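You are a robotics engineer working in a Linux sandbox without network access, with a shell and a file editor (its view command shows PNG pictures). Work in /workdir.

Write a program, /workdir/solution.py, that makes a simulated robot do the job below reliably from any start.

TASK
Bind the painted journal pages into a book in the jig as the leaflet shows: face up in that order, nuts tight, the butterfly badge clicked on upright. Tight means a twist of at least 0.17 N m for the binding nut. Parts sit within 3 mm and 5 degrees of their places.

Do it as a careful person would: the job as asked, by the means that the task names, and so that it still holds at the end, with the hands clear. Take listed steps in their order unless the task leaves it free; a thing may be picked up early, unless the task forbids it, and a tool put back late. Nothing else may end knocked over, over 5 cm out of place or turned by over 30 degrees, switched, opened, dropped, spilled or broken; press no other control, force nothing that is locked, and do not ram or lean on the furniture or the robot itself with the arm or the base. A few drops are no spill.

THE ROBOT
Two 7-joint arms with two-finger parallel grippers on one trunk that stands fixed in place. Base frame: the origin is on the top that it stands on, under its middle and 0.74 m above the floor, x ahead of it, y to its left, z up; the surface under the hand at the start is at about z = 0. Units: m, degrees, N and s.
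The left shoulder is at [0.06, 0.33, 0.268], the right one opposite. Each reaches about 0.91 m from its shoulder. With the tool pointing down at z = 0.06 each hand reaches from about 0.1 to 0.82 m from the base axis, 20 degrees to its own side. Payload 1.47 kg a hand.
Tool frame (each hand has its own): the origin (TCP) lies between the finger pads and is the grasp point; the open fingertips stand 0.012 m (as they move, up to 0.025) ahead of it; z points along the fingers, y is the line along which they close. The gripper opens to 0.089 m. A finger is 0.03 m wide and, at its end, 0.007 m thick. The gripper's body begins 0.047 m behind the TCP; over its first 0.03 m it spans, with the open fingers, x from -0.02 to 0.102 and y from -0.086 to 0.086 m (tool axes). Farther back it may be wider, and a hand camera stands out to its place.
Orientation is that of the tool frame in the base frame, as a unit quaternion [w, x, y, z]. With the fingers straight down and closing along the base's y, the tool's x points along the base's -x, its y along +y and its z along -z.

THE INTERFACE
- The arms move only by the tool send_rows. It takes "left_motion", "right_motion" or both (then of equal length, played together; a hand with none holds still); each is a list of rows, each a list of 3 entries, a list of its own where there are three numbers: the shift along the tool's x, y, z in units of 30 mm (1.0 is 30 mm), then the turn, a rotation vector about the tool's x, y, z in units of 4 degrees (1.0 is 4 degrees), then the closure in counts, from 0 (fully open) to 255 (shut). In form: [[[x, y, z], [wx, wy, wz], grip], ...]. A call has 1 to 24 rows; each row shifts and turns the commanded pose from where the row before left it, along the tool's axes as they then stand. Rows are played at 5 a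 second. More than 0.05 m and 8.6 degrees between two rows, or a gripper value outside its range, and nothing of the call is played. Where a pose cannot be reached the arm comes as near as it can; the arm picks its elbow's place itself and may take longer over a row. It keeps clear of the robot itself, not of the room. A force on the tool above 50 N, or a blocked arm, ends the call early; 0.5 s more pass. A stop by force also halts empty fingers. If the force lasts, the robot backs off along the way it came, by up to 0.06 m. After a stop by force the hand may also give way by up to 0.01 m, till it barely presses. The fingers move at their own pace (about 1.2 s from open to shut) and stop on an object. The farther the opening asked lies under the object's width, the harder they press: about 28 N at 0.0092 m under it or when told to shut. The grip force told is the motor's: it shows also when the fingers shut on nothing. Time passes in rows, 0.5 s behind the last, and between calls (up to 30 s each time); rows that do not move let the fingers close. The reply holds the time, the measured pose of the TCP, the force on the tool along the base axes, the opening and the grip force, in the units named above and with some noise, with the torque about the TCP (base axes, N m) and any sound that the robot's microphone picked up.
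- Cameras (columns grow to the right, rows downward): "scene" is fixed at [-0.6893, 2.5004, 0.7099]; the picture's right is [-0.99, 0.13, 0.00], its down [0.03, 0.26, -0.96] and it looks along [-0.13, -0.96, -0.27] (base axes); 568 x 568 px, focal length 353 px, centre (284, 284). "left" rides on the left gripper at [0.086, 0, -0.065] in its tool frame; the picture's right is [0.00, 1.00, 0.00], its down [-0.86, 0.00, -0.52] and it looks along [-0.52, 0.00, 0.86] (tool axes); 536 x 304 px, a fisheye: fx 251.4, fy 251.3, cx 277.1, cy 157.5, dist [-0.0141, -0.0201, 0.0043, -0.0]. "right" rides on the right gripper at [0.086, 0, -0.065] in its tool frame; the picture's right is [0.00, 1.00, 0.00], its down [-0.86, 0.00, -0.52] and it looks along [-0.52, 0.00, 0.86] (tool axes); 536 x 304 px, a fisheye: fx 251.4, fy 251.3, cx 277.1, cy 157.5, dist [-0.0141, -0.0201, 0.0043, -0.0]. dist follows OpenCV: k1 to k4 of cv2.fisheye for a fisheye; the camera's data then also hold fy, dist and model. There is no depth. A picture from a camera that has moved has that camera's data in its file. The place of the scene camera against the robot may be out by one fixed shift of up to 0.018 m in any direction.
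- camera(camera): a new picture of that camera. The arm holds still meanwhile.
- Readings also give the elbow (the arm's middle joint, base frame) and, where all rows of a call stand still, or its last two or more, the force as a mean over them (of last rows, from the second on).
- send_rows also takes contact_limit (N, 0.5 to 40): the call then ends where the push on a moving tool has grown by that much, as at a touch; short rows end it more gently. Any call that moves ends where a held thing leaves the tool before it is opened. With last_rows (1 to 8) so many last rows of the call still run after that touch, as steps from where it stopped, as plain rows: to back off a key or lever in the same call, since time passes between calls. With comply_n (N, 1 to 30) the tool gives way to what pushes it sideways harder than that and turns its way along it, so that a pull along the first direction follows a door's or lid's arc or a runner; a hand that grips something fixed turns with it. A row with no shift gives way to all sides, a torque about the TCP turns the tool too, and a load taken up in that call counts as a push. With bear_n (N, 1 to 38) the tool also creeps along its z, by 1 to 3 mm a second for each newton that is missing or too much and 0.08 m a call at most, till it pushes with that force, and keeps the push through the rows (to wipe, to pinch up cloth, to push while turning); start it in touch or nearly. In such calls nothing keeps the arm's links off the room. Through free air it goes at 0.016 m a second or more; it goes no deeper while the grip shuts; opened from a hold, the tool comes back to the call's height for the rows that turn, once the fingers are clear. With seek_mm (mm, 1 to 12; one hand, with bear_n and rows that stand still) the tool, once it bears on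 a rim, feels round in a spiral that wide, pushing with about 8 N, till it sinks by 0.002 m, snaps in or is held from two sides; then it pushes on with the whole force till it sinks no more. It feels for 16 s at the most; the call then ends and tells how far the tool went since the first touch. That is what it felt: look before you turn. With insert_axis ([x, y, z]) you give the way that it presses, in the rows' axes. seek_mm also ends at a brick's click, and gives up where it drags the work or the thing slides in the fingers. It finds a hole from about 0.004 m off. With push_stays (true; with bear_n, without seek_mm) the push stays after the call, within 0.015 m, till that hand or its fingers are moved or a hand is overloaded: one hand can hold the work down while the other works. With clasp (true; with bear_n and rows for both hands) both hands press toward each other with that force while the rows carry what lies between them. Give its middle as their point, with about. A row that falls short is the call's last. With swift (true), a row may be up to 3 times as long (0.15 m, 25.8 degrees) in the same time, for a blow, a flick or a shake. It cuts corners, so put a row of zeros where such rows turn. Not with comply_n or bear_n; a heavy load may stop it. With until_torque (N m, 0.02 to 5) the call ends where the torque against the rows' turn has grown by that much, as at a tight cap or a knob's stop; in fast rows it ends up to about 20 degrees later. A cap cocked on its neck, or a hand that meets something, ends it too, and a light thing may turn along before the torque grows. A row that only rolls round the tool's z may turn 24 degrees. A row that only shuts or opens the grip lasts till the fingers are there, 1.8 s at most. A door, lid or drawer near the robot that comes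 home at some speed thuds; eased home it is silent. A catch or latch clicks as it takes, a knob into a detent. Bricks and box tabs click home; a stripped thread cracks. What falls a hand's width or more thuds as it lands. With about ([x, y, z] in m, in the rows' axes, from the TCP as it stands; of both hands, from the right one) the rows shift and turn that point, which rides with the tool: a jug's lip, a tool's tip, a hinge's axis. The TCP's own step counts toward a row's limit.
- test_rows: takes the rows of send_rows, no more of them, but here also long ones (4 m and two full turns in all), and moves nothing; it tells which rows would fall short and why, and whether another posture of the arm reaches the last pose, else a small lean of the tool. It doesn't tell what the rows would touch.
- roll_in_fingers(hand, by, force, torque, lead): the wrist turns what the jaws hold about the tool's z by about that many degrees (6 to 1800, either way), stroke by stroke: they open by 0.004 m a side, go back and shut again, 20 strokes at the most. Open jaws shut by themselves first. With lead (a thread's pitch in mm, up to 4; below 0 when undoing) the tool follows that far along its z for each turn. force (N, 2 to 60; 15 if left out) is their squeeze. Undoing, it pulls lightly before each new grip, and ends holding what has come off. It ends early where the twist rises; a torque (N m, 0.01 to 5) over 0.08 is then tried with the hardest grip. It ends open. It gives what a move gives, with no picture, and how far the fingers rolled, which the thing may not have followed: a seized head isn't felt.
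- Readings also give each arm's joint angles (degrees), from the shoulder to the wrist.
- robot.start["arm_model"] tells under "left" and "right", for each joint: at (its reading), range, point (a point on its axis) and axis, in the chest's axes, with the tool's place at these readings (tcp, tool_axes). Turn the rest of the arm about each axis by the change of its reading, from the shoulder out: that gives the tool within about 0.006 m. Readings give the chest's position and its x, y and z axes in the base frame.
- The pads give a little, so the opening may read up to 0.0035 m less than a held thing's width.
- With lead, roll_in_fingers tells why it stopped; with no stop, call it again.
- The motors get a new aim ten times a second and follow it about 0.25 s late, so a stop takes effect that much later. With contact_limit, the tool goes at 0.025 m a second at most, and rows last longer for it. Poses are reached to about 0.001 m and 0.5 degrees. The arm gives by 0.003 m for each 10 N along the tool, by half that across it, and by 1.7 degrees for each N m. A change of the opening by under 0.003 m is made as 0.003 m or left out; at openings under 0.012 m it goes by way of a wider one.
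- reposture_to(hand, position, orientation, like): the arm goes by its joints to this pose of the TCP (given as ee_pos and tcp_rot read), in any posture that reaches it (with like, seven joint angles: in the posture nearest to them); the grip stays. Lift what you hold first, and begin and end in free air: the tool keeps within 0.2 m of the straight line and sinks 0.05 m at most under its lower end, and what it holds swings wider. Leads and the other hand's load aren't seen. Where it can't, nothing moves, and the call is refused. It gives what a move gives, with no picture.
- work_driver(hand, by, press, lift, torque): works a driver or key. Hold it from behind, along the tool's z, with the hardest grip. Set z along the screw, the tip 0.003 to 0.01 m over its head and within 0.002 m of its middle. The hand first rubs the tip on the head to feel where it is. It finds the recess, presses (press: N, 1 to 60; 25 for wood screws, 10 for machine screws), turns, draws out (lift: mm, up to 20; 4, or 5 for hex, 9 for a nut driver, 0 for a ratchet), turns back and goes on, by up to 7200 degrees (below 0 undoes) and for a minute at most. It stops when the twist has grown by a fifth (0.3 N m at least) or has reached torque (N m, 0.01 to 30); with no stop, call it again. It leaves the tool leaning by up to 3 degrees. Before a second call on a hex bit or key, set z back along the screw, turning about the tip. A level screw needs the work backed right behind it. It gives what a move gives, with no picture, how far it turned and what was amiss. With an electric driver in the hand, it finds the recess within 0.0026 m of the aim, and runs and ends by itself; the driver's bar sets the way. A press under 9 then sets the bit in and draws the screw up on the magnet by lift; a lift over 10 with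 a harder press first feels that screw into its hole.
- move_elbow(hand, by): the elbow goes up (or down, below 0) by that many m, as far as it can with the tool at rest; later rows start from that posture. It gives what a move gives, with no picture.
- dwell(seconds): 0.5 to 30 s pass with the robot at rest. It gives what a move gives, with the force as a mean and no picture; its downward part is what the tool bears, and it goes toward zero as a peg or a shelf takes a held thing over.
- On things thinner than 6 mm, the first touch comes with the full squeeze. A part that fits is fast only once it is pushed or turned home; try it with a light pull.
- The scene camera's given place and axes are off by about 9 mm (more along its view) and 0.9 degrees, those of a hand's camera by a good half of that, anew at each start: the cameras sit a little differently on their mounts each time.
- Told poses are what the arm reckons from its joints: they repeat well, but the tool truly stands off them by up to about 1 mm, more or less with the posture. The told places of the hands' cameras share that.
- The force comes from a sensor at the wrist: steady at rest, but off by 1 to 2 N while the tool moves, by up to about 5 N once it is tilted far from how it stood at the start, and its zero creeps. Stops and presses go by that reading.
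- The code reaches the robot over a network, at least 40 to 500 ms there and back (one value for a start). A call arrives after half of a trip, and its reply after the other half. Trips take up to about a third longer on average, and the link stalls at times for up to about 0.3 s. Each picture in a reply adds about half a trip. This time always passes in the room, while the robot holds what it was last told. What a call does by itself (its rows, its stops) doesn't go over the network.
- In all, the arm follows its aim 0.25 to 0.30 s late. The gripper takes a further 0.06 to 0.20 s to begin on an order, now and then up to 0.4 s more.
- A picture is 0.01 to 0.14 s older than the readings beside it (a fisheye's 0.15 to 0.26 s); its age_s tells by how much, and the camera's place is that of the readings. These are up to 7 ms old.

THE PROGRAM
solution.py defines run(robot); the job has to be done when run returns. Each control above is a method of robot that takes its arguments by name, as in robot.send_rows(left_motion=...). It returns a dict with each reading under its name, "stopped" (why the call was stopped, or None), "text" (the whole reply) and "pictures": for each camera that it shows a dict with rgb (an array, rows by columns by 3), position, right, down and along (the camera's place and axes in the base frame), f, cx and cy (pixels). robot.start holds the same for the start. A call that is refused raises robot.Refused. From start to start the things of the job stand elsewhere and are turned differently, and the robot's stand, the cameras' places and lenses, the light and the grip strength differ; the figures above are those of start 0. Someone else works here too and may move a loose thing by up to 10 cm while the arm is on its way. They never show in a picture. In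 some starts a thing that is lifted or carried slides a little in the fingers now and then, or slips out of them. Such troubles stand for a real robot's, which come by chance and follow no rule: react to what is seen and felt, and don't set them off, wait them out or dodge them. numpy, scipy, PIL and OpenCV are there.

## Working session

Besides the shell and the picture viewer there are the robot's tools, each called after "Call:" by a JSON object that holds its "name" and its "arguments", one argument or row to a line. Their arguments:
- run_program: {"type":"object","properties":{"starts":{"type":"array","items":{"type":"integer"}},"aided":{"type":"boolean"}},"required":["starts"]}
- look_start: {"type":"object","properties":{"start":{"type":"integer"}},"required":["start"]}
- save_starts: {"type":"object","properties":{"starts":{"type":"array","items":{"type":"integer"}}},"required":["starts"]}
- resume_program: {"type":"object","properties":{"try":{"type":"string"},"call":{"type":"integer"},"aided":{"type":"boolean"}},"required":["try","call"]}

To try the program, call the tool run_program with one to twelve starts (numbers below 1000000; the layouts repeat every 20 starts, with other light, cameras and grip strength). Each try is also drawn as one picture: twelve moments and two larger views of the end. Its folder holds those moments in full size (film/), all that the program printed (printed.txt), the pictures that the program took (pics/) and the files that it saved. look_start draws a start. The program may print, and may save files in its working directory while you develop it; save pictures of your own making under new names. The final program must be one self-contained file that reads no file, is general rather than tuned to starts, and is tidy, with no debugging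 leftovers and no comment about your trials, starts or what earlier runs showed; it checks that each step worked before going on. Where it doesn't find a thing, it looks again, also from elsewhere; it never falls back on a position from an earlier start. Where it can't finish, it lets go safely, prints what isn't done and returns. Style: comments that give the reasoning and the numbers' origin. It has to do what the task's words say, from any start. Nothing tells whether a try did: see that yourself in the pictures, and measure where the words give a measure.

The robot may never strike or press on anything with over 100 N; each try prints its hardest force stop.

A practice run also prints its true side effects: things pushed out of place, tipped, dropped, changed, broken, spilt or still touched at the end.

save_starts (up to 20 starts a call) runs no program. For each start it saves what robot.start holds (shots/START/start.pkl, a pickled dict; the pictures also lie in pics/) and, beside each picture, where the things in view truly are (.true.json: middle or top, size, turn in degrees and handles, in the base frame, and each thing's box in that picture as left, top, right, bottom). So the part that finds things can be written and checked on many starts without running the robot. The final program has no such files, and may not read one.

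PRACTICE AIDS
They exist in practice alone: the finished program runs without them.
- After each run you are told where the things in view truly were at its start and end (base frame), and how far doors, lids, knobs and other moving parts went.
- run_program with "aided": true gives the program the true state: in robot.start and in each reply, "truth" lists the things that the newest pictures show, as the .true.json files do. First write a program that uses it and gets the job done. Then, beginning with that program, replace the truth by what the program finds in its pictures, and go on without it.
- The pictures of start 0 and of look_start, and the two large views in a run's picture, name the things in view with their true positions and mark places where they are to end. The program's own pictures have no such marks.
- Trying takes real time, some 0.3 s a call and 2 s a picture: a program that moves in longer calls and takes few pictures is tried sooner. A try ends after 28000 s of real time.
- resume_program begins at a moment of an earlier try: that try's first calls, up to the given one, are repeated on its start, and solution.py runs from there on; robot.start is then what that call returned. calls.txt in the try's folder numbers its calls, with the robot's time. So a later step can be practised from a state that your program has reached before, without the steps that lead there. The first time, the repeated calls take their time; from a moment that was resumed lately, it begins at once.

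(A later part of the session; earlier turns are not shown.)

```bash
cd /workdir; cat src/e_bench.py; sed -n 1,200p src/f_job.py
```

```text
# ---------------------------------------------------------------------------------------------
# What stands on the table
# ---------------------------------------------------------------------------------------------
@dataclass(eq=False)
class Part:
    name: str
    frame: Frame
    score: float = 0.0

    def middle(self):
        return self.solid().centre

    def tilt(self):
        return np.degrees(np.arccos(min(abs(self.frame.R[2, 2]), 1)))

    def solid(self):
        if self.name in SHEETS:
            (half, height), radius = SHEETS[self.name], 0.0
            half = (half, half)
        else:
            width, height = SMALL_PARTS[self.name]
            half, radius = (STRIP_HALF, 0.0) if self.name == STRIP else ((0, 0), width / 2)
        return Solid(self.frame.point([0, 0, -height / 2]), (*half, height / 2), self.frame.R, radius)


class Bench:
    """Where the things were last seen, and the room that they take up."""

    def __init__(self):
        self.jig = None      # its middle, turned with the board
        self.rests = []      # the blocks under the sheets and the strip
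        self.loose = []      # parts that lie about
        self.bound = []      # parts that are in the book

    def board(self):
        return upright(self.jig.point(-JIG_ON_BOARD), BOARD_HALF, 0, BOARD_TOP, self.jig.R)

    def grounds(self):
        """What a part may lie on."""
        table = upright((0.3, 0), (1, 1), -0.1, 0)
        jig = upright(self.jig.p, (JIG_HALF, JIG_HALF), 0, FENCE_TOP, self.jig.R)
        return [table, self.board(), jig, *self.rests, *[part.solid() for part in self.bound if part.name in SHEETS]]

    def surroundings(self):
        """The leaflet leans back by 27 degrees just behind the board; pictures and a rag lie off its ends."""
        lean = self.jig.R @ turn(Y, 27)
        foot = at_height(self.jig.point([0.205, 0]), 0)
        return [Solid(foot + lean @ [0.1, 0, 0.15], (0.1, 0.25, 0.16), lean),
                upright(self.jig.point([0.41, 0]), (0.2, 0.7), 0, 0.02, self.jig.R),
                upright(self.jig.point([0.15, 0.64]), (0.25, 0.2), 0, 0.045, self.jig.R)]

    def solids(self, without=None):
        wall = upright((0.82, 0), (0.1, 1), 0, 1)
        if self.jig is None:   # nothing is found yet: the parts are all low, the leaflet stands at the back
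            return [wall, upright((0.3, 0), (1, 1), -0.1, 0), upright((0.3, 0), (0.18, 0.6), 0, POST_TOP),
                    Solid(np.array([0.6, 0, 0.09]), (0.1, 0.4, 0.16), turn(Y, 27))]
        posts = [upright(self.jig.point([x, HOLE_ACROSS]), (0, 0), 0, POST_TOP, radius=0.004)
                 for x in (-HOLE_ALONG, HOLE_ALONG)]
        parts = [part.solid() for part in self.loose + self.bound if part is not without]
        return [wall, *self.grounds(), *self.surroundings(), *posts, *parts]

    def ground_under(self, p):
        return max(solid.centre[2] + solid.half[2] for solid in self.grounds()
                   if solid.distance(at_height(p, solid.centre[2])) <= 0)

    def resting(self, name, middle, R):
        """The frame of a small part with axes R, let down to the ground under its middle."""
        (width, height), up = SMALL_PARTS[name], min(abs(R[2, 2]), 1)
        z = self.ground_under(middle) + height / 2 * up + width / 2 * np.sqrt(1 - up ** 2)
        return Frame(at_height(middle, z) + height / 2 * R[:, 2], R)

    def book_top(self):
        return max(part.frame.p[2] for part in self.bound if part.name in SHEETS)

    def note_rests(self, part):
        """The blocks are hidden under the part that they carry, so their place is taken from it."""
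        frame = part.frame
        if part.name in SHEETS:
            self.rests.append(upright(frame.p, (REST_HALF, REST_HALF), 0, REST_TOP, frame.R))
        elif part.name == STRIP:
            self.rests += [upright(frame.point([x, 0]), (0.005, 0.016), 0, STRIP_REST_TOP, frame.R) for x in (-0.043, 0.043)]

    def explains(self, view, p):
        """Whether what the view shows at p is a painted sheet or one of the things around the board."""
        camera = view.camera().p
        for part in self.loose:
            if part.name in SHEETS:
                near, far = part.frame.local(camera), part.frame.local(p)
                crossing = near + (far - near) * near[2] / (near[2] - far[2])
                if np.abs(crossing[:2]).max() < SHEETS[part.name][0] + 0.003:
                    return True
        return any(solid.distance(at_height(p, 0.01)) < 0 for solid in self.surroundings())

    def in_line_with_posts(self, view, p):
        """The posts are of brass as well, and so are the nuts that are on them already."""
        camera = view.camera().p
        way = (p - camera) / np.linalg.norm(p - camera)
        posts = [at_height(self.jig.point([x, HOLE_ACROSS]), POST_TOP - 0.005) for x in (-HOLE_ALONG, HOLE_ALONG)]
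        return np.linalg.norm(np.cross(posts - camera, way), axis=1).min() < NUT_RADIUS

    def detect(self, view, name, centre, reach, anyhow=False):
        """Parts of that name that the view shows within reach of centre, the likeliest first.

        With anyhow, guesses at nuts that do not lie flat are among them.
        """
        reach, found = np.broadcast_to(reach, 2), []
        if name in SHEETS:
            half, thick = SHEETS[name]
            plane = level(centre, REST_TOP + thick, self.jig.yaw)
            found = [item for item in find_rectangles(view, plane, np.full(2, half), reach, np.arange(-20, 21, 2.5), 0.002, 0.6)
                     if sheet_name(view, item[1]) == name]
        elif name == STRIP:
            for ground in (STRIP_REST_TOP, BOARD_TOP, self.book_top()):
                found += find_strips(view, level(centre, ground + STRIP_THICK), reach, np.arange(-90, 90, 3), 0.002)
        else:
            finder = find_badges if name == BADGE else find_nuts_anyhow if anyhow else find_nuts
            for ground in (0, BOARD_TOP, REST_TOP, self.book_top()):
                found += [(score, frame) for score, frame in finder(view, level(centre, ground + SMALL_PARTS[name][1]), reach)
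                          if any(abs(self.ground_under(frame.point(aside)) - ground) < 0.007
                                 for aside in circle(0.012, count=4).points)]
        if name not in SHEETS:
            found = [item for item in found if not self.explains(view, item[1].p)]
        if name == NUT:
            found = [item for item in found if not self.in_line_with_posts(view, item[1].p)]
        return [Part(name, frame, score) for score, frame in strongest(found, 0.02)]

    def note(self, parts):
        """Add parts that are not known yet, whether as loose or as bound."""
        for part in sorted(parts, key=lambda part: -part.score):
            same = [other for other in self.loose + self.bound if other.name == part.name]
            apart = 0.02 if part.name == NUT else np.inf
            if all(np.linalg.norm((other.frame.p - part.frame.p)[:2]) > apart for other in same):
                self.loose.append(part)

    def free_place(self, near):
        """A spot of the bare board with room for the strip or a hand, well off both the robot and the leaflet."""
        grid = self.jig.point(np.array(list(product(np.arange(-0.02, 0.13, 0.01), np.arange(-0.27, 0.28, 0.01)))))
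        room = clearance(grid[:, None] * [1, 1, 0] + 0.018 * Z, 0, self.solids()[3:])
        return grid[np.argmax(np.minimum(room, 0.07) - 0.04 * np.linalg.norm(grid - near, axis=1))]


# ---------------------------------------------------------------------------------------------
# Ways to take the parts
# ---------------------------------------------------------------------------------------------
class SheetWay(NamedTuple):
    """The poses by which the hand takes a sheet off its rest, and the grip that comes of it."""
    above: Pose
    before: Pose
    under: Pose
    arc: list
    lifted: Pose
    grip: Frame


# A sheet must not be squeezed edge to edge, and its rest is too low for a level hand. So one finger
# goes under the fore edge from above and tips the sheet up on its rest, until the jaws can shut on
# its faces. Each entry holds: dip of the hand going in, dip when shutting, tip of the sheet
# (degrees), the opening, and how far the finger goes under the edge. Steeper ones need less room.
SCOOPS = [(35, 22, 16, 0.025, 0.016), (41, 23, 16, 0.026, 0.015), (47, 25, 17, 0.028, 0.014), (51, 28, 18, 0.028, 0.013)]
CARRY_DIP = 10   # a sheet is carried spine down by this much, which keeps the knuckle off the board


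def sheet_way(part, scoop, along, yaw, side):
    """along: where on the fore edge; yaw: turn of the hand in the sheet's plane; side: of its camera."""
    (half, thick), sheet = SHEETS[part.name], part.frame
    steep, dip, tip, opening, depth = scoop
    axes, ahead = turn(Z, yaw) @ np.array([-side * X, side * Z, Y]).T, tip_reach(opening) - depth

    def finger_under(edge, dip):
        R = sheet.R @ turn(X, -dip)
        return Pose(edge + R @ [0, -ahead, opening / 2], R @ axes, opening)

    edge, lever = sheet.point([along, -half, -thick]), half + REST_HALF
    under = finger_under(edge - 0.002 * Z, steep)
    before = under.shifted(-0.035 * under.R[:, 2])
    # The sheet creeps 3 mm away as it tips, so the finger goes after it.
    arc = [finger_under(edge + sheet.R @ (lever * (Y - turn(X, -tip * s) @ Y) + 0.003 * s * Y), steep + (dip - steep) * s)
           for s in (1 / 3, 2 / 3, 1)]
    grip = Frame(np.array([-along, ahead + half, thick / 2]) @ axes, axes.T)
    return SheetWay(before.shifted(0.05 * Z), before, under, arc, arc[-1].shifted(0.06 * Z).opened(0), grip)


def sheet_over(place, grip, z):
    """The tool pose that holds a sheet over a place, dipped for carrying, with its holes at height z."""
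    R = place.R @ turn(X, -CARRY_DIP)
    return grip.tool_for(Frame(at_height(place.point([0, HOLE_ACROSS]), z) - R @ [0, HOLE_ACROSS, 0], R))


def letting_go(tool, sheet, half, floor):
    """Open a little, so that the spine drops; dip the lower finger toward the floor; draw it out."""
    opened = tool.opened(0.012)
    across = sheet.local(tool.p)[0]
    dipped = opened.turned(turn(sheet.R[:, 0], -14), sheet.point([across, -half, -0.007]))
    tips = dipped.p[2] + finger_points(dipped.opening)[:, :8] @ dipped.R[2]
    dipped = dipped.shifted(-min(0.008, tips.min() - floor - 0.003) * Z)
    return opened, dipped, dipped.shifted(-0.025 * turn(Z, sheet.yaw) @ Y)


def grasp_from_above(part, yaw, lean=0, aside=0.0, higher=0.0):
    """The open hand round a small part, or None if the pads would not cover its middle.

    lean tips the hand about its closing line; aside and higher take it off the part's middle.
    """
    width, height = SMALL_PARTS[part.name]
    R = turn(Z, yaw) @ turn(Y, lean) @ DOWN
    # The tips' lower corner ends a little above the underside of a part that lies flat.
    rise = min(0.002, height / 4) - height / 2 + 0.015 * abs(R[2, 0]) + higher
    offset = turn(Z, yaw) @ [aside, 0, rise]
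    if part.name != STRIP and (abs(offset @ R[:, 0]) > 0.013 or offset @ R[:, 2] < 0.0003):
        return None
    return Pose(part.middle() + offset - tip_reach(width) * R[:, 2], R, width + 0.016)


# ---------------------------------------------------------------------------------------------
# The job
# ---------------------------------------------------------------------------------------------
TRIES = 8
CARRY_HEIGHT = 0.10    # of the TCP with a small part: its underside then passes 12 mm over the posts
TIGHT = 0.24           # N m; the task asks for 0.17, and the pads slip on a nut at about 0.35


class Binder:
    def __init__(self, robot):
        self.bench, self.readings = Bench(), dict(robot.start, clicked=False)
        self.left, self.right = (Arm(robot, hand, self.readings, self.bench.solids) for hand in ("left", "right"))
        self.left.other, self.right.other = self.right, self.left
        self.book = {}        # for each arm, where its own camera and joints put the book
        self.lookout = None   # the left hand's pose over the spine, its posture, and the book seen from there
        self.held = None      # the arm that holds a part, the part, and the grip
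        self.way = None       # how the last sheet was taken
        self.surveys = 0
        self.failures = 0     # of the present step

    # Finding things
    def take_survey(self):
        """Pictures of the whole board and of the table by the robot; each time from other stations."""
        shift, swing = [((0, 0), 0), ((-0.04, 0.06), 25), ((0.02, -0.06), -25)][self.surveys % 3]
        self.surveys += 1
        views = {}
        for arm, side in ((self.left, 1), (self.right, -1)):
            arm.other.park()
            views[arm] = []
            for x, y, yaw in ((0.34, 0.13, 0), (0.34, 0.36, 0), (0.19, 0.12, 180), (0.24, 0.45, 180)):
                place = np.array([x + shift[0], side * (y + shift[1]), 0.24])
                poses = [Pose(place, turn(Z, yaw + swing + off) @ turn(Y, 8) @ DOWN) for off in (0, -20, 20, -40, 40)]
                if arm.begin([[pose] for pose in poses], [0, 0.3, 0.3, 0.6, 0.6]) is not None:
                    views[arm].append(arm.picture())
        return views

    def note_survey(self, views, names, anyhow=False):
        """Sheets come first, as their paintings could be taken for the small parts."""
        self.bench.loose = [part for part in self.bench.loose if part.name not in names]
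        for name in sorted(names, key=lambda name: name not in SHEETS):
            self.bench.note([part for view in views[self.left] + views[self.right]
                             for part in self.bench.detect(view, name, view.camera().p, (0.22, 0.3), anyhow)])

    def calibrate_over(self, arm, near, survey):
        """Roll the wrist over the jig to calibrate the camera, and find the posts with it."""
        arm.other.park()
        arm.lens.reset()
        centre = at_height(near.p, 0.15)
        if arm.begin([[Pose(centre, turn(Z, first + 90 * k) @ DOWN) for k in range(4)] for first in range(0, 360, 30)]) is None:
            raise Trouble(f"the {arm.hand} hand cannot be rolled over the jig")
        views = [arm.picture()]
        for _ in range(3):
            arm.play(arm.aim.toward(arm.aim.turned(turn(Z, 90), centre), 4))
            views.append(arm.picture())
        cover = calibrate(views, near, survey)
        if cover is None or fit_posts(views, cover) is None:
            raise Trouble(f"the {arm.hand} camera does not make out the back cover and its posts")
        self.book[arm] = cover

    def find_everything(self):
        views = self.take_survey()
        all_views = views[self.left] + views[self.right]
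        near = find_back_cover(all_views)
        if near is None:
            raise Trouble("the jig with the back cover is not to be seen")
        for arm in (self.right, self.left):
            self.calibrate_over(arm, near, views[arm])
        book = self.book[self.left]
        # The board's long edges tell its turn better than the small cover does.
        board = fit(all_views, rectangle(BOARD_HALF, BOARD_TOP), level(book.point(-JIG_ON_BOARD), BOARD_TOP, book.yaw),
                    flat_spread(0.002, 1), reaches=(5, 4, 4))[0]
        self.bench.jig = level(book.p, REST_TOP, board.yaw)
        self.bench.bound = [Part("back cover", level(book.p, REST_TOP + SHEETS["back cover"][1], book.yaw))]
        self.note_survey(views, [*list(SHEETS)[1:], *SMALL_PARTS])
        self.bench.rests = []
        for part in self.bench.loose:
            self.bench.note_rests(part)
        self.choose_lookout()

    def choose_lookout(self):
        """Put the left camera over the spine line, where it sees both posts and a sheet above them."""
        book = self.book[self.left]
        camera = at_height(book.point([0, HOLE_ACROSS]), 0.175)
        turns = [book.R @ turn(Z, yaw) @ turn(X, -lean) @ turn(Z, 90) @ DOWN for yaw in (0, -15, 15) for lean in (22, 12)]
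        poses = [Pose(camera - R @ CAMERA_ON_TOOL, R, FULL_OPENING) for R in turns]
        index = self.left.begin([[pose] for pose in poses], 0.1 * np.arange(len(poses)))
        if index is None:
            raise Trouble("the left camera cannot be brought over the posts")
        # The posts stand in the back cover, whose long edges give their place better than they do.
        cover, share, _ = fit([self.left.picture()], outline_of("back cover"), book, flat_spread(0.003, 1))
        if share < 0.5:
            raise Trouble("the left camera does not make out the back cover")
        self.lookout = poses[index], self.left.posture, cover

    def go_to_lookout(self):
        """Always in the same posture, so that the arm's own errors are the same as well."""
        pose, posture, _ = self.lookout
        if np.linalg.norm(self.left.aim.p - pose.p) > 1e-4 and not self.left.travel([pose], posture):
            raise Trouble("the left camera cannot be brought over the posts")
        self.left.set_opening(FULL_OPENING)

    def arms_for(self, part):
        """The arms that may handle a part, the nearer first; the left one has to watch the sheets go on."""
        if part.name in SHEETS:
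            return [self.right]
        return [self.left, self.right] if part.frame.p[1] > 0.2 else [self.right, self.left]

    def look_at(self, part, sideways=0.0):
        for arm in self.arms_for(part):
            arm.other.park()
            view = arm.look_at(part.frame.p, 0.2 if part.name in SHEETS else 0.16, sideways)
            if view:
                return view
        raise Trouble(f"no camera can be brought over the {part.name}")

    def examine(self, part):
        """Look at a part from right above and note just how it lies; returns whether it is there.

        It is sought far enough around to be found after a move of 10 cm.
        """
        bench = self.bench
        for _ in range(3):
            aimed, view = part.frame.p, self.look_at(part)
            seen = bench.detect(view, part.name, aimed, 0.12, anyhow=True)
            if not seen:
                return False
            best = max(seen, key=lambda other: other.score - 15 * np.linalg.norm((other.frame.p - aimed)[:2]))
            part.frame = best.frame
            if np.linalg.norm((part.frame.p - aimed)[:2]) < 0.03:
                break
        if part.name in (NUT, BADGE):
            part.frame = bench.resting(part.name, part.frame.p, np.eye(3))
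        part.frame, share, _ = fit([view], outline_of(part.name), part.frame, flat_spread(0.003, 2))
        if part.name == BADGE:
            part.frame = butterfly_heading(view, part.frame)
        if part.name == NUT and share < 0.7:   # its outline is not round: it may lean on an edge or stand on its rim
            frame = nut_pose([view, self.look_at(part, sideways=0.09)], part.middle())
            if frame is None and best.score <= GUESS:
                return False
            if frame is not None and Part(NUT, frame).tilt() > 12:
                part.frame = bench.resting(NUT, Part(NUT, frame).middle(), frame.R)
        # Another nut may have lain hidden, or have been moved to where the fingers are to go.
        bench.loose = [other for other in bench.loose if other is part or other.name != part.name
                       or np.linalg.norm((other.frame.p - part.frame.p)[:2]) > 0.02]
        bench.note(bench.detect(view, NUT, aimed, 0.12))
        return True

    def locate(self, name):
        """A loose part of that name, just examined. If none is where it was, the whole table is searched anew."""
        bench = self.bench
        for search in (False, True):
            if search:
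                self.note_survey(self.take_survey(), [name], anyhow=True)
            for part in sorted((part for part in bench.loose if part.name == name), key=lambda part: -part.score):
                if self.examine(part):
                    return part
                bench.loose.remove(part)
        raise Trouble(f"no {name} is to be seen")

    def check_still_there(self, arm, part):
        """A last look from just above the part: someone may have moved it while the arm was on its way."""
        view = arm.picture()
        if part.name in SHEETS:
            frame, share, _ = fit([view], outline_of(part.name), part.frame, flat_spread(0.003, 1), reaches=(5, 3, 2))
            there = share > 0.2 and np.linalg.norm(frame.p - part.frame.p) < 0.004
        else:   # a pixel is about half a millimetre here
            there = any(np.linalg.norm(view.project(other.middle()) - view.project(part.middle())) < 12
                        for other in self.bench.detect(view, part.name, part.frame.p, 0.02, anyhow=True))
        if not there:
            raise Trouble(f"the {part.name} no longer shows where it was")

    def variety(self, count):
        """Costs that make each new attempt at a step prefer other ways than the last one did."""
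        return np.random.default_rng(self.failures).uniform(0, 0.15 * min(self.failures, 3), count)

    def check_hold(self):
        arm, part, _ = self.held
        width = SHEETS[part.name][1] + 0.001 if part.name in SHEETS else SMALL_PARTS[part.name][0]
        if not arm.holds(width, min(0.0035, 0.7 * width)):
            raise Trouble(f"the {arm.hand} hand does not hold the {part.name}")

    # Sheets
    def sheet_ways(self, part):
        """The ways to take a sheet and lay it on the posts that keep the hand clear, with their costs."""
        book, solids = self.book[self.right], self.bench.solids(without=part)
        half, ways = SHEETS[part.name][0], []
        for (rank, scoop), along, yaw, side in product(enumerate(SCOOPS), (0, -0.025, 0.025, -0.047, 0.047),
                                                       (0, -15, 15, -30, 30), (1, -1)):
            way = sheet_way(part, scoop, along, yaw, side)
            low = sheet_over(book, way.grip, 0.048)
            release = letting_go(low, way.grip.carried_by(low), half, self.bench.book_top())
            poses = [way.above, way.before, *way.before.toward(way.under, 3), *way.arc, low, *release]
            gap = hand_clearance(poses, solids).min()
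            if gap > 0.0015:
                path = [way.above, way.under, way.arc[-1], way.lifted, self.waiting_pose(way.grip), low, release[-1]]
                ways.append((0.12 * rank + 5 * abs(along) + abs(yaw) / 60 - 60 * min(gap, 0.004), way, path))
        return sorted(ways, key=lambda item: item[0])[:60]
```

```bash
cd /workdir; sed -n 200,620p src/f_job.py
```

```text
    def waiting_pose(self, grip):
        """Where a sheet waits for the left camera: above all parts, and clear of the posts' view."""
        book = self.book[self.right]
        return sheet_over(book, grip, 0.11).shifted(book.R @ [0.03, -0.05, 0])

    def take_sheet(self, part):
        arm, name = self.right, part.name
        ways = self.sheet_ways(part)
        index = arm.begin([path for _, _, path in ways], [cost for cost, _, _ in ways] + self.variety(len(ways)))
        if index is None:
            raise Trouble(f"there is no way to get a finger under the {name}")
        way = self.way = ways[index][1]
        self.check_still_there(arm, part)
        arm.move(way.above, way.before)
        if not arm.feel(way.under, step=0.005) and np.linalg.norm(arm.aim.p - way.under.p) > 0.003:
            arm.move(way.before)
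            raise Trouble(f"the finger met something on its way under the {name}")
        arm.play(way.arc)   # in three quick rows: tipped slowly, the sheet hops forward on its rest
        arm.set_opening(0)
        self.held = arm, part, way.grip
        self.check_hold()
        arm.move(way.lifted, step=0.02)

    def return_sheet(self):
        """Lay the held sheet back on its rest, the way it was taken."""
        arm, way = self.right, self.way
        arm.move(self.waiting_pose(way.grip), way.lifted, way.arc[-1].opened(0), step=0.02)
        self.held = None
        arm.set_opening(way.under.opening)
        arm.move(*way.arc[::-1], way.under, way.before, way.above, step=0.005)

    def see_held_sheet(self, search):
        """Correct the grip by what the left camera shows of the sheet."""
        arm, part, grip = self.held
        view, tool = self.left.picture(), arm.measured()
        guess, outline = grip.carried_by(tool), outline_of(part.name)
        starts = [guess]
        if search:
            found = find_rectangles(view, guess, np.full(2, SHEETS[part.name][0]), np.full(2, 0.02), np.arange(-12, 13, 1.5), 0.001, 0.2)
            starts += [frame for _, frame in found[:3]]
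        spread = np.array([0.003, 0.003, 0.003, 0.02, 0.02, 0.03])
        frame, share, _ = max((fit([view], outline, start, spread, reaches=(6, 3, 2, 1.5)) for start in starts), key=lambda r: r[1])
        if share < 0.4:
            raise Trouble(f"the left camera does not make out the {part.name} in the hand")
        self.held = arm, part, frame.in_hand(tool)
        return frame

    def thread_sheet(self):
        """Bring the held sheet's holes over the posts and lower it onto them, all by sight.

        The sheet gives in the pinch, so the wrist cannot feel whether the posts have gone in.
        """
        arm, part, grip = self.held
        book = self.lookout[2]
        arm.move(self.waiting_pose(grip))
        self.check_hold()
        part.frame = grip.carried_by(arm.aim)   # the left arm is to keep clear of it
        self.go_to_lookout()
        if self.failures % 2:   # a miss may have shifted the back cover, which has 1 mm of play in the jig
            book = fit_posts([self.left.picture()], book) or book
        arm.move(sheet_over(book, grip, POST_TOP + 0.018))
        self.see_held_sheet(search=True)
        holes = np.array([[-HOLE_ALONG, HOLE_ACROSS], [HOLE_ALONG, HOLE_ACROSS]])
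        for allowed in np.linspace(0.0006, 0.001, 6):   # the holes have 1 mm to spare
            arm.settle(sheet_over(book, self.held[2], POST_TOP + 0.007))
            miss = self.see_held_sheet(search=False).point(holes) - book.point(holes)
            if np.linalg.norm(miss[:, :2], axis=1).max() < allowed:
                break
        else:
            raise Trouble(f"the holes of the {part.name} do not come to rest over the posts")
        grip, over = self.held[2], arm.aim
        arm.feel(over.shifted(-0.011 * Z), step=0.002)
        if self.see_held_sheet(search=False).point(holes)[:, 2].max() > POST_TOP - 0.001:
            self.held = arm, part, grip
            arm.move(over.shifted(0.01 * Z))
            raise Trouble(f"the {part.name} did not go onto the posts")
        arm.feel(over.shifted(-0.019 * Z), step=0.002)

    def release_sheet(self):
        arm, part, grip = self.held
        book, (half, thick) = self.lookout[2], SHEETS[part.name]
        sheet, floor = grip.carried_by(arm.aim), self.bench.book_top()
        opened, dipped, back = letting_go(arm.aim, sheet, half, floor)
        self.held = None
        self.bench.loose.remove(part)
        self.bench.bound.append(Part(part.name, level(book.p, floor + thick, book.yaw)))
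        arm.set_opening(opened.opening)
        arm.feel(dipped, step=0.002)
        arm.feel(back, step=0.005)
        arm.play([arm.aim.shifted(turn(Z, sheet.yaw) @ [0, -0.01, 0.015])])
        arm.lift_to(0.15)

    def bind_sheet(self, name):
        if self.bench.bound[-1].name != name:
            if not self.held:
                self.take_sheet(self.locate(name))
            self.thread_sheet()
            self.release_sheet()
        place = self.bench.bound[-1].frame
        self.go_to_lookout()
        view = self.left.picture()
        frame, share, _ = fit([view], outline_of(name), place, np.array([0.002, 0.002, 0.003, 0.03, 0.03, 0.02]))
        if share < 0.4 or np.linalg.norm(frame.p - place.p) > 0.003 or sheet_name(view, frame) != name:
            self.press(place.point([0, HOLE_ACROSS - 0.005]), 4)   # it may have jammed on the posts
            self.right.park()
            raise Trouble(f"the {name} does not lie flat on the posts")

    def press(self, spot, force, complaint=None):
        """Press straight down on a spot with the right hand's shut fingertips; returns the height felt.

        With a complaint, it is a failure if that is over 2 mm above the spot.
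        """
        arm = self.right
        self.left.park()
        touches = [Pose(spot + tip_reach(0) * Z, turn(Z, yaw) @ DOWN) for yaw in range(0, 360, 45)]
        index = arm.begin([[touch.shifted(0.04 * Z), touch] for touch in touches])
        if index is None:
            raise Trouble("the right hand cannot be brought over the book")
        arm.move(touches[index].shifted(0.012 * Z))
        arm.set_opening(0)
        arm.bear(force, rows=18)
        height = arm.measured().p[2] - tip_reach(0)
        arm.rise(0.04)
        if complaint and height > spot[2] + 0.002:
            raise Trouble(complaint)
        return height

    # Small parts
    def small_ways(self, part, places, awkward):
        """Paths (over the part, at it, lifted, over a place, at it) that keep the hand clear, with costs.

        With awkward, the hand may also lean and take the part off its middle.
        """
        solids, ways, width = self.bench.solids(without=part), [], SMALL_PARTS[part.name][0]
        walls = [solid for solid in solids if solid.centre[2] + solid.half[2] > self.bench.ground_under(part.middle())]
        yaws, leans, offsets = np.arange(0, 360, 30) + self.bench.jig.yaw, (0,), [[(0, 0)]]
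        if awkward:
            leans, offsets = range(-50, 51, 10), [list(product(np.arange(-0.016, 0.017, 0.002), (0, 0.0024, -0.003)))]
        if part.name == STRIP:   # where it is taken along its length matters to the arm, not to the hand
            yaws = np.array([0, 180]) + part.frame.yaw
            offsets = [[(aside, 0)] for aside in [0, -0.02, 0.02] + [-0.045, 0.045] * awkward]
        elif part.tilt() > 1:   # the jaws then have to close along its level diameter
            yaws = np.array([90, 270]) + heading(part.frame.R[:, 1])
        for yaw, lean, choices in product(yaws, leans, offsets):
            grasps = []
            for aside, higher in choices:
                grasp = grasp_from_above(part, yaw, lean, aside, higher)
                if grasp is None:
                    continue
                poses = [grasp.shifted(0.012 * k * Z) for k in range(4)] + [grasp.opened(width)]
                if hand_clearance(poses, solids).min() > 0.0008:
                    gap = min(hand_clearance(poses, walls).min(), 0.008)
                    grasps.append((abs(lean) / 60 + 15 * abs(aside) + 70 * max(higher, 0) - 50 * gap, grasp))
            if not grasps:
                continue
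            cost, grasp = min(grasps, key=lambda item: item[0])
            ends = [part.frame.in_hand(grasp).tool_for(place) for place in places]
            gaps = hand_clearance([end.opened(grasp.opening) for end in ends], solids)
            # Little turning is best, and a nut that is let go aslant may skid.
            costs = [0.05 * np.linalg.norm(rotation_vector(grasp.R.T @ end.R)) + Part(part.name, place).tilt() / 200
                     for end, place in zip(ends, places)]
            for i in [i for i in np.argsort(costs) if gaps[i] > 0.0008][:3]:
                ways.append((cost + costs[i], [grasp.shifted(0.036 * Z), grasp, grasp.raised_to(CARRY_HEIGHT).opened(0),
                                               ends[i].raised_to(CARRY_HEIGHT), ends[i]]))
        return ways

    def carry(self, arm, part, places, awkward=False):
        """Take a small part from above and bring it over one of the places; returns that, or None with no way."""
        arm.other.park()
        ways = self.small_ways(part, places, awkward)
        index = arm.begin([path for _, path in ways], [cost for cost, _ in ways] + self.variety(len(ways)), awkward)
        if index is None:
            return None
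        above, grasp, _, over, end = ways[index][1]
        self.check_still_there(arm, part)
        arm.move(above, grasp.shifted(0.015 * Z))
        if not arm.feel(grasp) and np.linalg.norm(arm.aim.p - grasp.p) > 0.003:
            raise Trouble(f"the fingers met something on their way down to the {part.name}")
        arm.set_opening(0)
        self.held = arm, part, part.frame.in_hand(arm.aim)
        self.check_hold()
        arm.lift_to(CARRY_HEIGHT, step=0.015)
        arm.move(over, step=0.025)
        self.check_hold()
        return part.frame.in_hand(grasp).carried_by(end)

    def see_held_part(self):
        """Correct the grip by what the hand's own camera shows: a part may slide or turn between the pads."""
        arm, part, grip = self.held
        view, tool, outline = arm.picture(), arm.measured(), outline_of(part.name)
        self.check_hold()
        centred = Frame(grip.p * [1, 0, 1], grip.R)   # the jaws centre it along their closing line
        starts = [Frame(centred.p + [dx, 0, dz], centred.R).carried_by(tool) for dx, dz in product((0, -0.003, 0.003), repeat=2)]
        spread = np.array([0.003, 0.003, 0.002, 0.03, 0.03, 0.02])
        frame, share, _ = max((fit([view], outline, start, spread, reaches=(5, 3, 2)) for start in starts), key=lambda r: r[1])
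        if share < 0.3:
            raise Trouble(f"the {arm.hand} camera does not make out the {part.name} in the hand")
        self.held = arm, part, frame.in_hand(tool)
        return view

    def let_go(self):
        """Open round the held small part, which stands on something, and rise from it."""
        arm, part, grip = self.held
        part.frame, self.held = grip.carried_by(arm.aim), None
        arm.set_opening(SMALL_PARTS[part.name][0] + 0.012)
        arm.rise(0.04)

    def set_down(self, place):
        arm, _, grip = self.held
        low = grip.tool_for(place)
        arm.move(low.raised_to(max(arm.aim.p[2], CARRY_HEIGHT)), low.shifted(0.012 * Z))
        arm.feel(low.shifted(-0.003 * Z), step=0.002)
        self.let_go()

    def bring_into_the_open(self, part):
        """Lay a part that no plumb hand can take to the book flat on the open board.

        A nut that is let go at up to 40 degrees falls flat; only beyond 65 would it stay on its rim.
        """
        spot, tilts = self.bench.free_place(part.frame.p), (0, 20, 40, 140, 160, 180) if part.tilt() > 1 else (0,)
        places = [self.bench.resting(part.name, spot, turn(Z, yaw) @ turn(Y, tilt)) for yaw in range(0, 360, 90) for tilt in tilts]
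        for arm in self.arms_for(part):
            place = self.carry(arm, part, places, awkward=True)
            if place:
                return self.set_down(place)
        raise Trouble(f"neither hand can take the {part.name} where it lies")

    def fetch(self, name, local, top, yaws):
        """Bring a small part over its place in the book; returns the arm and that place."""
        part = self.locate(name)
        # Where the direct way keeps failing, it may be too tight.
        for direct in (False,) if self.failures % 3 == 2 else (True, False):
            if not direct:
                self.bring_into_the_open(part)
                if not self.examine(part):
                    break
            for arm in self.arms_for(part) if part.tilt() < 1 else []:
                place = self.carry(arm, part, [self.in_book(arm, local, top, yaw) for yaw in yaws])
                if place:
                    return arm, place
        raise Trouble(f"the {name} cannot be taken to the book")

    def in_book(self, arm, local, top, yaw=0):
        book = self.book[arm]
        return level(book.point(local), top, book.yaw + yaw)

    def seen_in_book(self, name, local, top):
        """The part of that name if a look from above shows it at that place in the book; else None."""
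        self.left.park()
        place, reach = self.in_book(self.right, local, top), np.full(2, 0.008)
        view = self.right.look_at(place.p, 0.17 if name == STRIP else 0.14)
        if view is None:
            raise Trouble("the right camera cannot be brought over the book")
        # The posts fill the holes now, so the strip is told by its brown and a nut by its rim alone.
        if name == STRIP:
            found = [item for item in find_rectangles(view, place, STRIP_HALF, reach, (-3, 0, 3), 0.001) if is_brown(view, item[1])]
        else:
            found = find_discs(view, place, NUT_RADIUS, reach, 0.6) if name == NUT else find_badges(view, place, reach)
        if not found:
            return None
        frame = fit([view], outline_of(name), max(found, key=lambda item: item[0])[1], flat_spread(0.002, 1))[0]
        if np.linalg.norm(frame.p - place.p) > 0.003:
            return None
        self.bench.loose = [part for part in self.bench.loose
                            if part.name != name or np.linalg.norm((part.frame.p - place.p)[:2]) > 0.02]
        return butterfly_heading(view, frame) if name == BADGE else frame

    def put_in_book(self, name, local, top, put):
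        """Have a small part lie at its place, by calling put unless a former attempt has left it there."""
        frame = self.seen_in_book(name, local, top) if self.failures else None
        if frame is None:
            put(local, top)
            frame = self.seen_in_book(name, local, top)
        if frame is None:
            raise Trouble(f"the {name} does not sit at its place in the book")
        return frame

    def put_strip(self, local, top):
        arm, place = self.fetch(STRIP, local, top, (0, 180))
        hover = POST_TOP + STRIP_THICK + 0.004
        # From beside the posts one picture shows both them and the strip, so the camera's errors cancel.
        arm.move(self.held[2].tool_for(level(place.p - 0.03 * self.book[arm].R[:, 1], hover, place.yaw)))
        posts = fit_posts([self.see_held_part()], self.book[arm]) or self.book[arm]
        yaw = posts.yaw + 180 * round((place.yaw - posts.yaw) / 180)
        arm.settle(self.held[2].tool_for(level(posts.point(local), hover, yaw)))
        low = arm.aim.shifted((top + 0.001 - hover) * Z)
        if not arm.feel(low, step=0.0015) and arm.aim.p[2] > low.p[2] + 0.003:
            arm.bear(5, seek_mm=3)
        if arm.measured().p[2] > low.p[2] + 0.004:
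            raise Trouble("the spine strip did not go onto the posts")
        self.let_go()

    def bind_strip(self):
        top = self.bench.book_top() + STRIP_THICK
        strip = self.put_in_book(STRIP, [0, HOLE_ACROSS], top, self.put_strip)
        self.press(strip.p, 5, f"the {STRIP} does not lie flat")
        self.bench.bound.append(Part(STRIP, strip))

    def put_round(self, name, yaws, local, top):
        """Set a nut on its post or the badge on its stud, which it sinks onto by 3 or 4 mm."""
        arm, place = self.fetch(name, local, top, yaws)
        arm.move(self.held[2].tool_for(place).shifted(0.012 * Z))
        self.see_held_part()
        arm.settle(arm.aim.shifted(place.p + 0.007 * Z - self.held[2].carried_by(arm.aim).p))
        arm.bear(6, seek_mm=4)
        self.check_hold()
        self.let_go()

    def grasp_in_book(self, part, swings):
        """Put the right hand's open fingers round a part in the book, with room to turn it by those angles."""
        arm = self.right
        grasps = [grasp_from_above(part, yaw) for yaw in range(0, 360, 45)]
        paths = [[grasp.shifted(0.04 * Z), grasp, *[grasp.turned(turn(Z, swing), grasp.p) for swing in swings]] for grasp in grasps]
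        index = arm.begin(paths)
        if index is None:
            raise Trouble(f"the right hand cannot be brought over the {part.name}")
        arm.move(paths[index][0], grasps[index].shifted(0.015 * Z))
        if not arm.feel(grasps[index]):
            raise Trouble(f"the fingers met something on their way down to the {part.name}")

    def bind_nut(self, post):
        arm, home = self.right, self.bench.book_top() + STRIP_THICK + NUT_HEIGHT
        nut = self.put_in_book(NUT, post, home + THREAD_TRAVEL, partial(self.put_round, NUT, range(0, 360, 90)))
        # A former attempt may have run the nut part of the way down.
        top = self.press(nut.p, 3) if self.failures else nut.p[2]
        self.grasp_in_book(Part(NUT, self.in_book(arm, post, top)), (75, -75))
        for _ in range(5):   # a call makes nearly three turns
            reply = arm.call("roll_in_fingers", hand=arm.hand, by=1800, force=15, torque=TIGHT, lead=1000 * THREAD_PITCH)
            arm.aim = arm.measured()
            if reply["stopped"]:
                break
        arm.rise(0.04)
        if "rose to the torque" not in (reply["stopped"] or ""):
            raise Trouble(f"the nut did not get tight: {reply['stopped']}")
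        self.press(self.in_book(arm, post, home).p, 3, "the nut is not down on the strip")
        self.bench.bound.append(Part(NUT, self.in_book(arm, post, home)))

    def bind_badge(self):
        arm, home = self.right, self.bench.book_top() + BADGE_HEIGHT
        badge = self.put_in_book(BADGE, STUD, home, partial(self.put_round, BADGE, (0,)))
        askew = wrap(self.book[arm].yaw - badge.yaw)
        if abs(askew) > 2:
            self.grasp_in_book(Part(BADGE, badge), (askew,))
            arm.set_opening(0)
            self.held = arm, Part(BADGE, badge), badge.in_hand(arm.aim)
            arm.move(arm.aim.turned(turn(Z, askew), arm.aim.p))
            self.let_go()
        # Pushed by the jaws, the badge would slide between them before it clicks at about 18 N.
        self.press(badge.p, 25)
        if not self.readings["clicked"]:
            raise Trouble("the badge did not click")
        badge = self.seen_in_book(BADGE, STUD, home)
        if badge is None or abs(wrap(self.book[arm].yaw - badge.yaw)) > 3:
            raise Trouble("the badge does not sit upright on its stud")

    # Running the steps
    def make_safe(self):
        """After a mishap: take stock of what the hands hold, and bring them up into free air."""
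        if self.held:
            arm, part, grip = self.held
            try:
                self.check_hold()
            except Trouble:
                self.held = None
                below = grip.carried_by(arm.measured())
                part.frame = level(below.p, part.frame.p[2], below.yaw)
        for arm in (self.left, self.right):
            arm.lift_to(CARRY_HEIGHT, step=0.015)
        if self.held and self.held[1].name not in SHEETS:
            arm, part, grip = self.held
            now = grip.carried_by(arm.aim)
            self.set_down(self.bench.resting(part.name, self.bench.free_place(now.p), now.R))

    def attempt(self, step):
        for self.failures in range(TRIES):
            try:
                if self.failures:
                    self.make_safe()
                step()
                return True
            except Trouble as trouble:
                print(f"  {trouble}")
        return False

    def steps(self):
        yield "find the jig and the parts", self.find_everything
        for name in list(SHEETS)[1:]:
            yield f"lay the {name} on the posts", partial(self.bind_sheet, name)
        yield "lay the spine strip on the posts", self.bind_strip
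        yield "tighten the far nut", partial(self.bind_nut, [HOLE_ALONG, HOLE_ACROSS])
        yield "tighten the near nut", partial(self.bind_nut, [-HOLE_ALONG, HOLE_ACROSS])
        yield "click the badge on", self.bind_badge


def run(robot):
    binder = Binder(robot)
    steps = list(binder.steps())
    while steps and binder.attempt(steps[0][1]):
        print(f"done: {steps.pop(0)[0]}")
    if steps:
        print("NOT done: " + "; ".join(text for text, _ in steps))
    try:
        binder.make_safe()
        if binder.held:
            binder.return_sheet()
        binder.right.park()
        binder.left.park()
    except Trouble as trouble:
        print(trouble)
```

```bash
cd /workdir; cat lg.sh pr.sh build.sh dev_tail.py rdev.py; ls runs | tail -15; grep -n PRINT runs/029_start114/log.txt | tail -20
```

```text
# usage: lg.sh run start from to  (call numbers) [width]
awk -v a=$3 -v b=$4 '$1>=a && $1<=b' runs/$1_start$2/log.txt | sed -E "s/the commanded pose.*//; s/'head pan[^']*'(, )?//; s/\[\]//; s/  */ /g; s/<[a-z_]+//; s/send_r //; s/'contact_limit'/cl/; s/(\[|, | )(-?)0\./\1\2./g; s/, / /g" | cut -c1-${5:-170}
# usage: pr.sh run  -> trouble lines of each start
for d in runs/$1_start*; do echo "== $d $(grep -c 'PRINT done' $d/log.txt) steps, $(tail -1 $d/log.txt | cut -c1-12)"; grep PRINT $d/log.txt | grep -v "PRINT done" | sed 's/the commanded pose.*//; s/PRINT  *//' | cut -c1-150; done
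cd /workdir; if [ "$1" = dev ]; then cat src/*.py dev_tail.py > solution.py; else cat src/*.py > solution.py; fi; python3 -m py_compile solution.py && wc -l solution.py


# ---- development logging (not part of the final program)
import pickle as _pickle, builtins as _builtins, sys as _sys, time as _time
np.set_printoptions(precision=4, suppress=True, linewidth=200)
_LOG = open('log.txt', 'w'); _STATE = dict(t=0, n=0, truth=[]); _PICS = []
def _log(*a): _builtins.print('%4d %6.1f' % (_STATE['n'], _STATE['t']), *a, file=_LOG, flush=True)
def print(*a): _builtins.print('[%d]' % _STATE['t'], *a); _log('PRINT', *a)
def _caller():
    f = _sys._getframe(2); names = []
    while f:
        if isinstance(f.f_locals.get('self'), Binder) and f.f_code.co_name not in ('attempt',) and f.f_code.co_name[0] != '_': names.append(f.f_code.co_name)
        f = f.f_back
    return '<'.join(names[:2])
def _tr(t): return '%s %s y%s t%s z%s' % (t['name'][:6], t['centre'], t['yaw'], t['tilt'], t['foot_top_z'])
def _dump(B): return dict(loose=[(p.name, tuple(p.frame), p.score) for p in B.loose], bound=[(p.name, tuple(p.frame)) for p in B.bound], rests=[(r.centre, r.half, r.R) for r in B.rests])
class _Proxy:
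    def __init__(s, robot): s._r = robot; s.start = robot.start; s.Refused = robot.Refused; s.readings = dict(robot.start)
    def __getattr__(s, name):
        def call(**kw):
            _STATE['n'] += 1
            try: r = getattr(s._r, name)(**kw)
            except s.Refused as e: _log(_caller(), name, 'REFUSED', str(e)[:160]); raise
            s.readings.update(r); _STATE['t'] = r.get('time', _STATE['t'])
            if 'truth' in r: _STATE['truth'] = [t for t in r['truth'] if 'yaw' in t]
            h = kw.get('hand') or kw.get('camera') or ('left' if 'left_motion' in kw else 'right')
            extra = [l for l in r['text'].split('\n') if l and not l.startswith(('left_', 'right_', 'time', 'chest', 'left joints', 'right joints', 'truth'))]
            R = s.readings
            if name == 'test_rows': _log(_caller(), name, r['text'][:200].replace('\n', ' ')) if 'fall short' in r['text'] else 0
            elif name == 'camera':
                _PICS.append(dict(n=_STATE['n'], who=_caller(), hand=h, pic=r['pictures'][h], truth=_STATE['truth'], readings={k: R[k] for k in R if k.startswith(('left', 'right'))},
                                  gain={a.hand: a.lens.gain.copy() for a in (_STATE['b'].left, _STATE['b'].right)}, bench=_dump(_STATE['b'].bench), lens={a.hand: a.lens.offset.copy() for a in (_STATE['b'].left, _STATE['b'].right)}))
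                _log(_caller(), 'camera', h, '#%d' % (len(_PICS) - 1))
            elif name != 'dwell':
                _log(_caller(), name[:6], h[0], {k: v for k, v in kw.items() if k in ('contact_limit', 'bear_n', 'seek_mm')} or '', R[h + '_ee_pos'], 'w', R[h + '_grip_width'], 'F', R[h + '_force'],
                     np.round(R[h + '_joint angles']).astype(int).tolist() if name[0] == 'r' or 'short' in r['text'] else '', extra or '')
            return r
        return call
_fit = fit
def fit(views, outline, frame, spread, *a, **k):
    r = _fit(views, outline, frame, spread, *a, **k); F = r[0]
    near = [t for t in _STATE['truth'] if np.linalg.norm(np.array(t['centre'][:2]) - F.p[:2]) < .012 and 'board' not in t['name']]
    near = sorted(near, key=lambda t: abs(t['centre'][2] - F.p[2] + .003))[:1]
    _log('    fit', _caller(), F.p, 'y%.1f tilt%.1f sh%.2f' % (F.yaw, np.degrees(np.arccos(min(1, F.R[2, 2]))), r[1]), '| TRUE' * len(near), *map(_tr, near))
    return r
_init = Binder.__init__
def _init2(self, robot): _STATE['b'] = self; _init(self, robot)
Binder.__init__ = _init2
_run = run
def run(robot):
    try: _run(_Proxy(robot))
    finally:
        b = _STATE['b']
        _pickle.dump(dict(pics=_PICS, start={k: v for k, v in robot.start.items() if k != 'pictures'}, jig=b.bench.jig and tuple(b.bench.jig),
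                          book={a.hand: f and tuple(f) for a, f in b.book.items()}), open('data.pkl', 'wb'))
import pickle,glob,sys,types,json,time
exec(''.join(open(f).read() for f in sorted(glob.glob('/workdir/src/*.py'))))
np.set_printoptions(precision=4,suppress=True,linewidth=190)
exec(open('/workdir/vdev.py').read().split("def sid(f)")[1].split('\n',1)[1].replace('def cal(','def _cal('))
class Run:
    def __init__(s,run,start):
        s.D=pickle.load(open(f'/workdir/runs/{run:03d}_start{start}/data.pkl','rb')); s.pics=s.D['pics']
        s.b=Binder(types.SimpleNamespace(start=s.D['start'])); s.arms=dict(left=s.b.left,right=s.b.right)
        if s.D['jig']: s.b.bench.jig=Frame(*s.D['jig']); s.b.book={s.arms[h]:Frame(*f) for h,f in s.D['book'].items() if f}; s.b.bench.bound=[Part('back cover',level(s.D['jig'][0],.032))]
    def view(s,k):
        e=s.pics[k]; s.b.left.readings.update(e['readings'])
        for h,a in s.arms.items(): a.lens.offset=(e if e['lens'][h].any() else s.pics[-1])['lens'][h]
        if 'gain' in e:
            for h,a in s.arms.items(): a.lens.gain=(e if e['lens'][h].any() else s.pics[-1])['gain'][h]
            B=s.b.bench; d=e['bench']
            if d['bound']: B.loose=[Part(n,Frame(*f),sc) for n,f,sc in d['loose']]; B.bound=[Part(n,Frame(*f)) for n,f in d['bound']]; B.rests=[Solid(*r) for r in d['rests']]
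        v=View(e['pic'],s.arms[e['hand']]); v.tool=s.arms[e['hand']].measured(); v.truth=e['truth']; v.who=e['who']; return v
def tr(v,name): return [t for t in v.truth if name in t['name']]
def edges_img(v,outline,F,reach=2,sc=2.5):
    local,target,across,w,free=find_edges(v,outline,F,v.lens.offset,reach); px=v.project(F.point(local))
    big=cv2.resize(np.clip(v.rgb*(.6+.4*v.free[...,None]),0,255).astype(np.uint8),None,fx=sc,fy=sc,interpolation=cv2.INTER_CUBIC)
    for p,t,ww,f in zip(px,target,w,free):
        if not f: continue
        q=lambda p:tuple(int(round(x)) for x in (p+.5)*sc-.5)
        cv2.circle(big,q(p),1,(0,255,0),-1)
        if ww>.3: cv2.line(big,q(p),q(p+(t-p)*6),(0,0,255),1)
    return big
028_start4
028_start8
028_start9
029_start103
029_start105
029_start107
029_start111
029_start113
029_start114
029_start115
029_start117
029_start16
029_start18
029_start2
029_start4
76:  84  152.2 PRINT done: find the jig and the parts
117: 125  212.6 PRINT done: lay the red page on the posts
160: 168  281.5 PRINT done: lay the yellow page on the posts
203: 211  349.5 PRINT done: lay the teal page on the posts
261: 269  428.5 PRINT done: lay the white page on the posts
281: 291  467.3 PRINT   the right hand did not get where it was sent: stopped in row 4 (right hand): the held thing left the tool; the commanded pose is now the measured one
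332: 341  537.8 PRINT done: lay the front cover on the posts
383: 390  618.5 PRINT done: lay the spine strip on the posts
438: 442  857.8 PRINT done: tighten the far nut
458: 465  903.9 PRINT   the right hand did not get where it was sent: stopped in row 1 (right hand): the held thing left the tool; the commanded pose is now the measured one
547: 558 1222.5 PRINT   the nut is not down on the strip
568: 581 1259.5 PRINT   the nut did not get tight: the jaws are shut, and hold nothing
589: 604 1294.7 PRINT   the nut did not get tight: the jaws are shut, and hold nothing
610: 627 1329.7 PRINT   the nut did not get tight: the jaws are shut, and hold nothing
631: 650 1364.6 PRINT   the nut did not get tight: the jaws are shut, and hold nothing
652: 673 1400.2 PRINT   the nut did not get tight: the jaws are shut, and hold nothing
672: 695 1434.2 PRINT   the nut did not get tight: the jaws are shut, and hold nothing
673: 695 1434.2 PRINT NOT done: tighten the near nut; click the badge on
```

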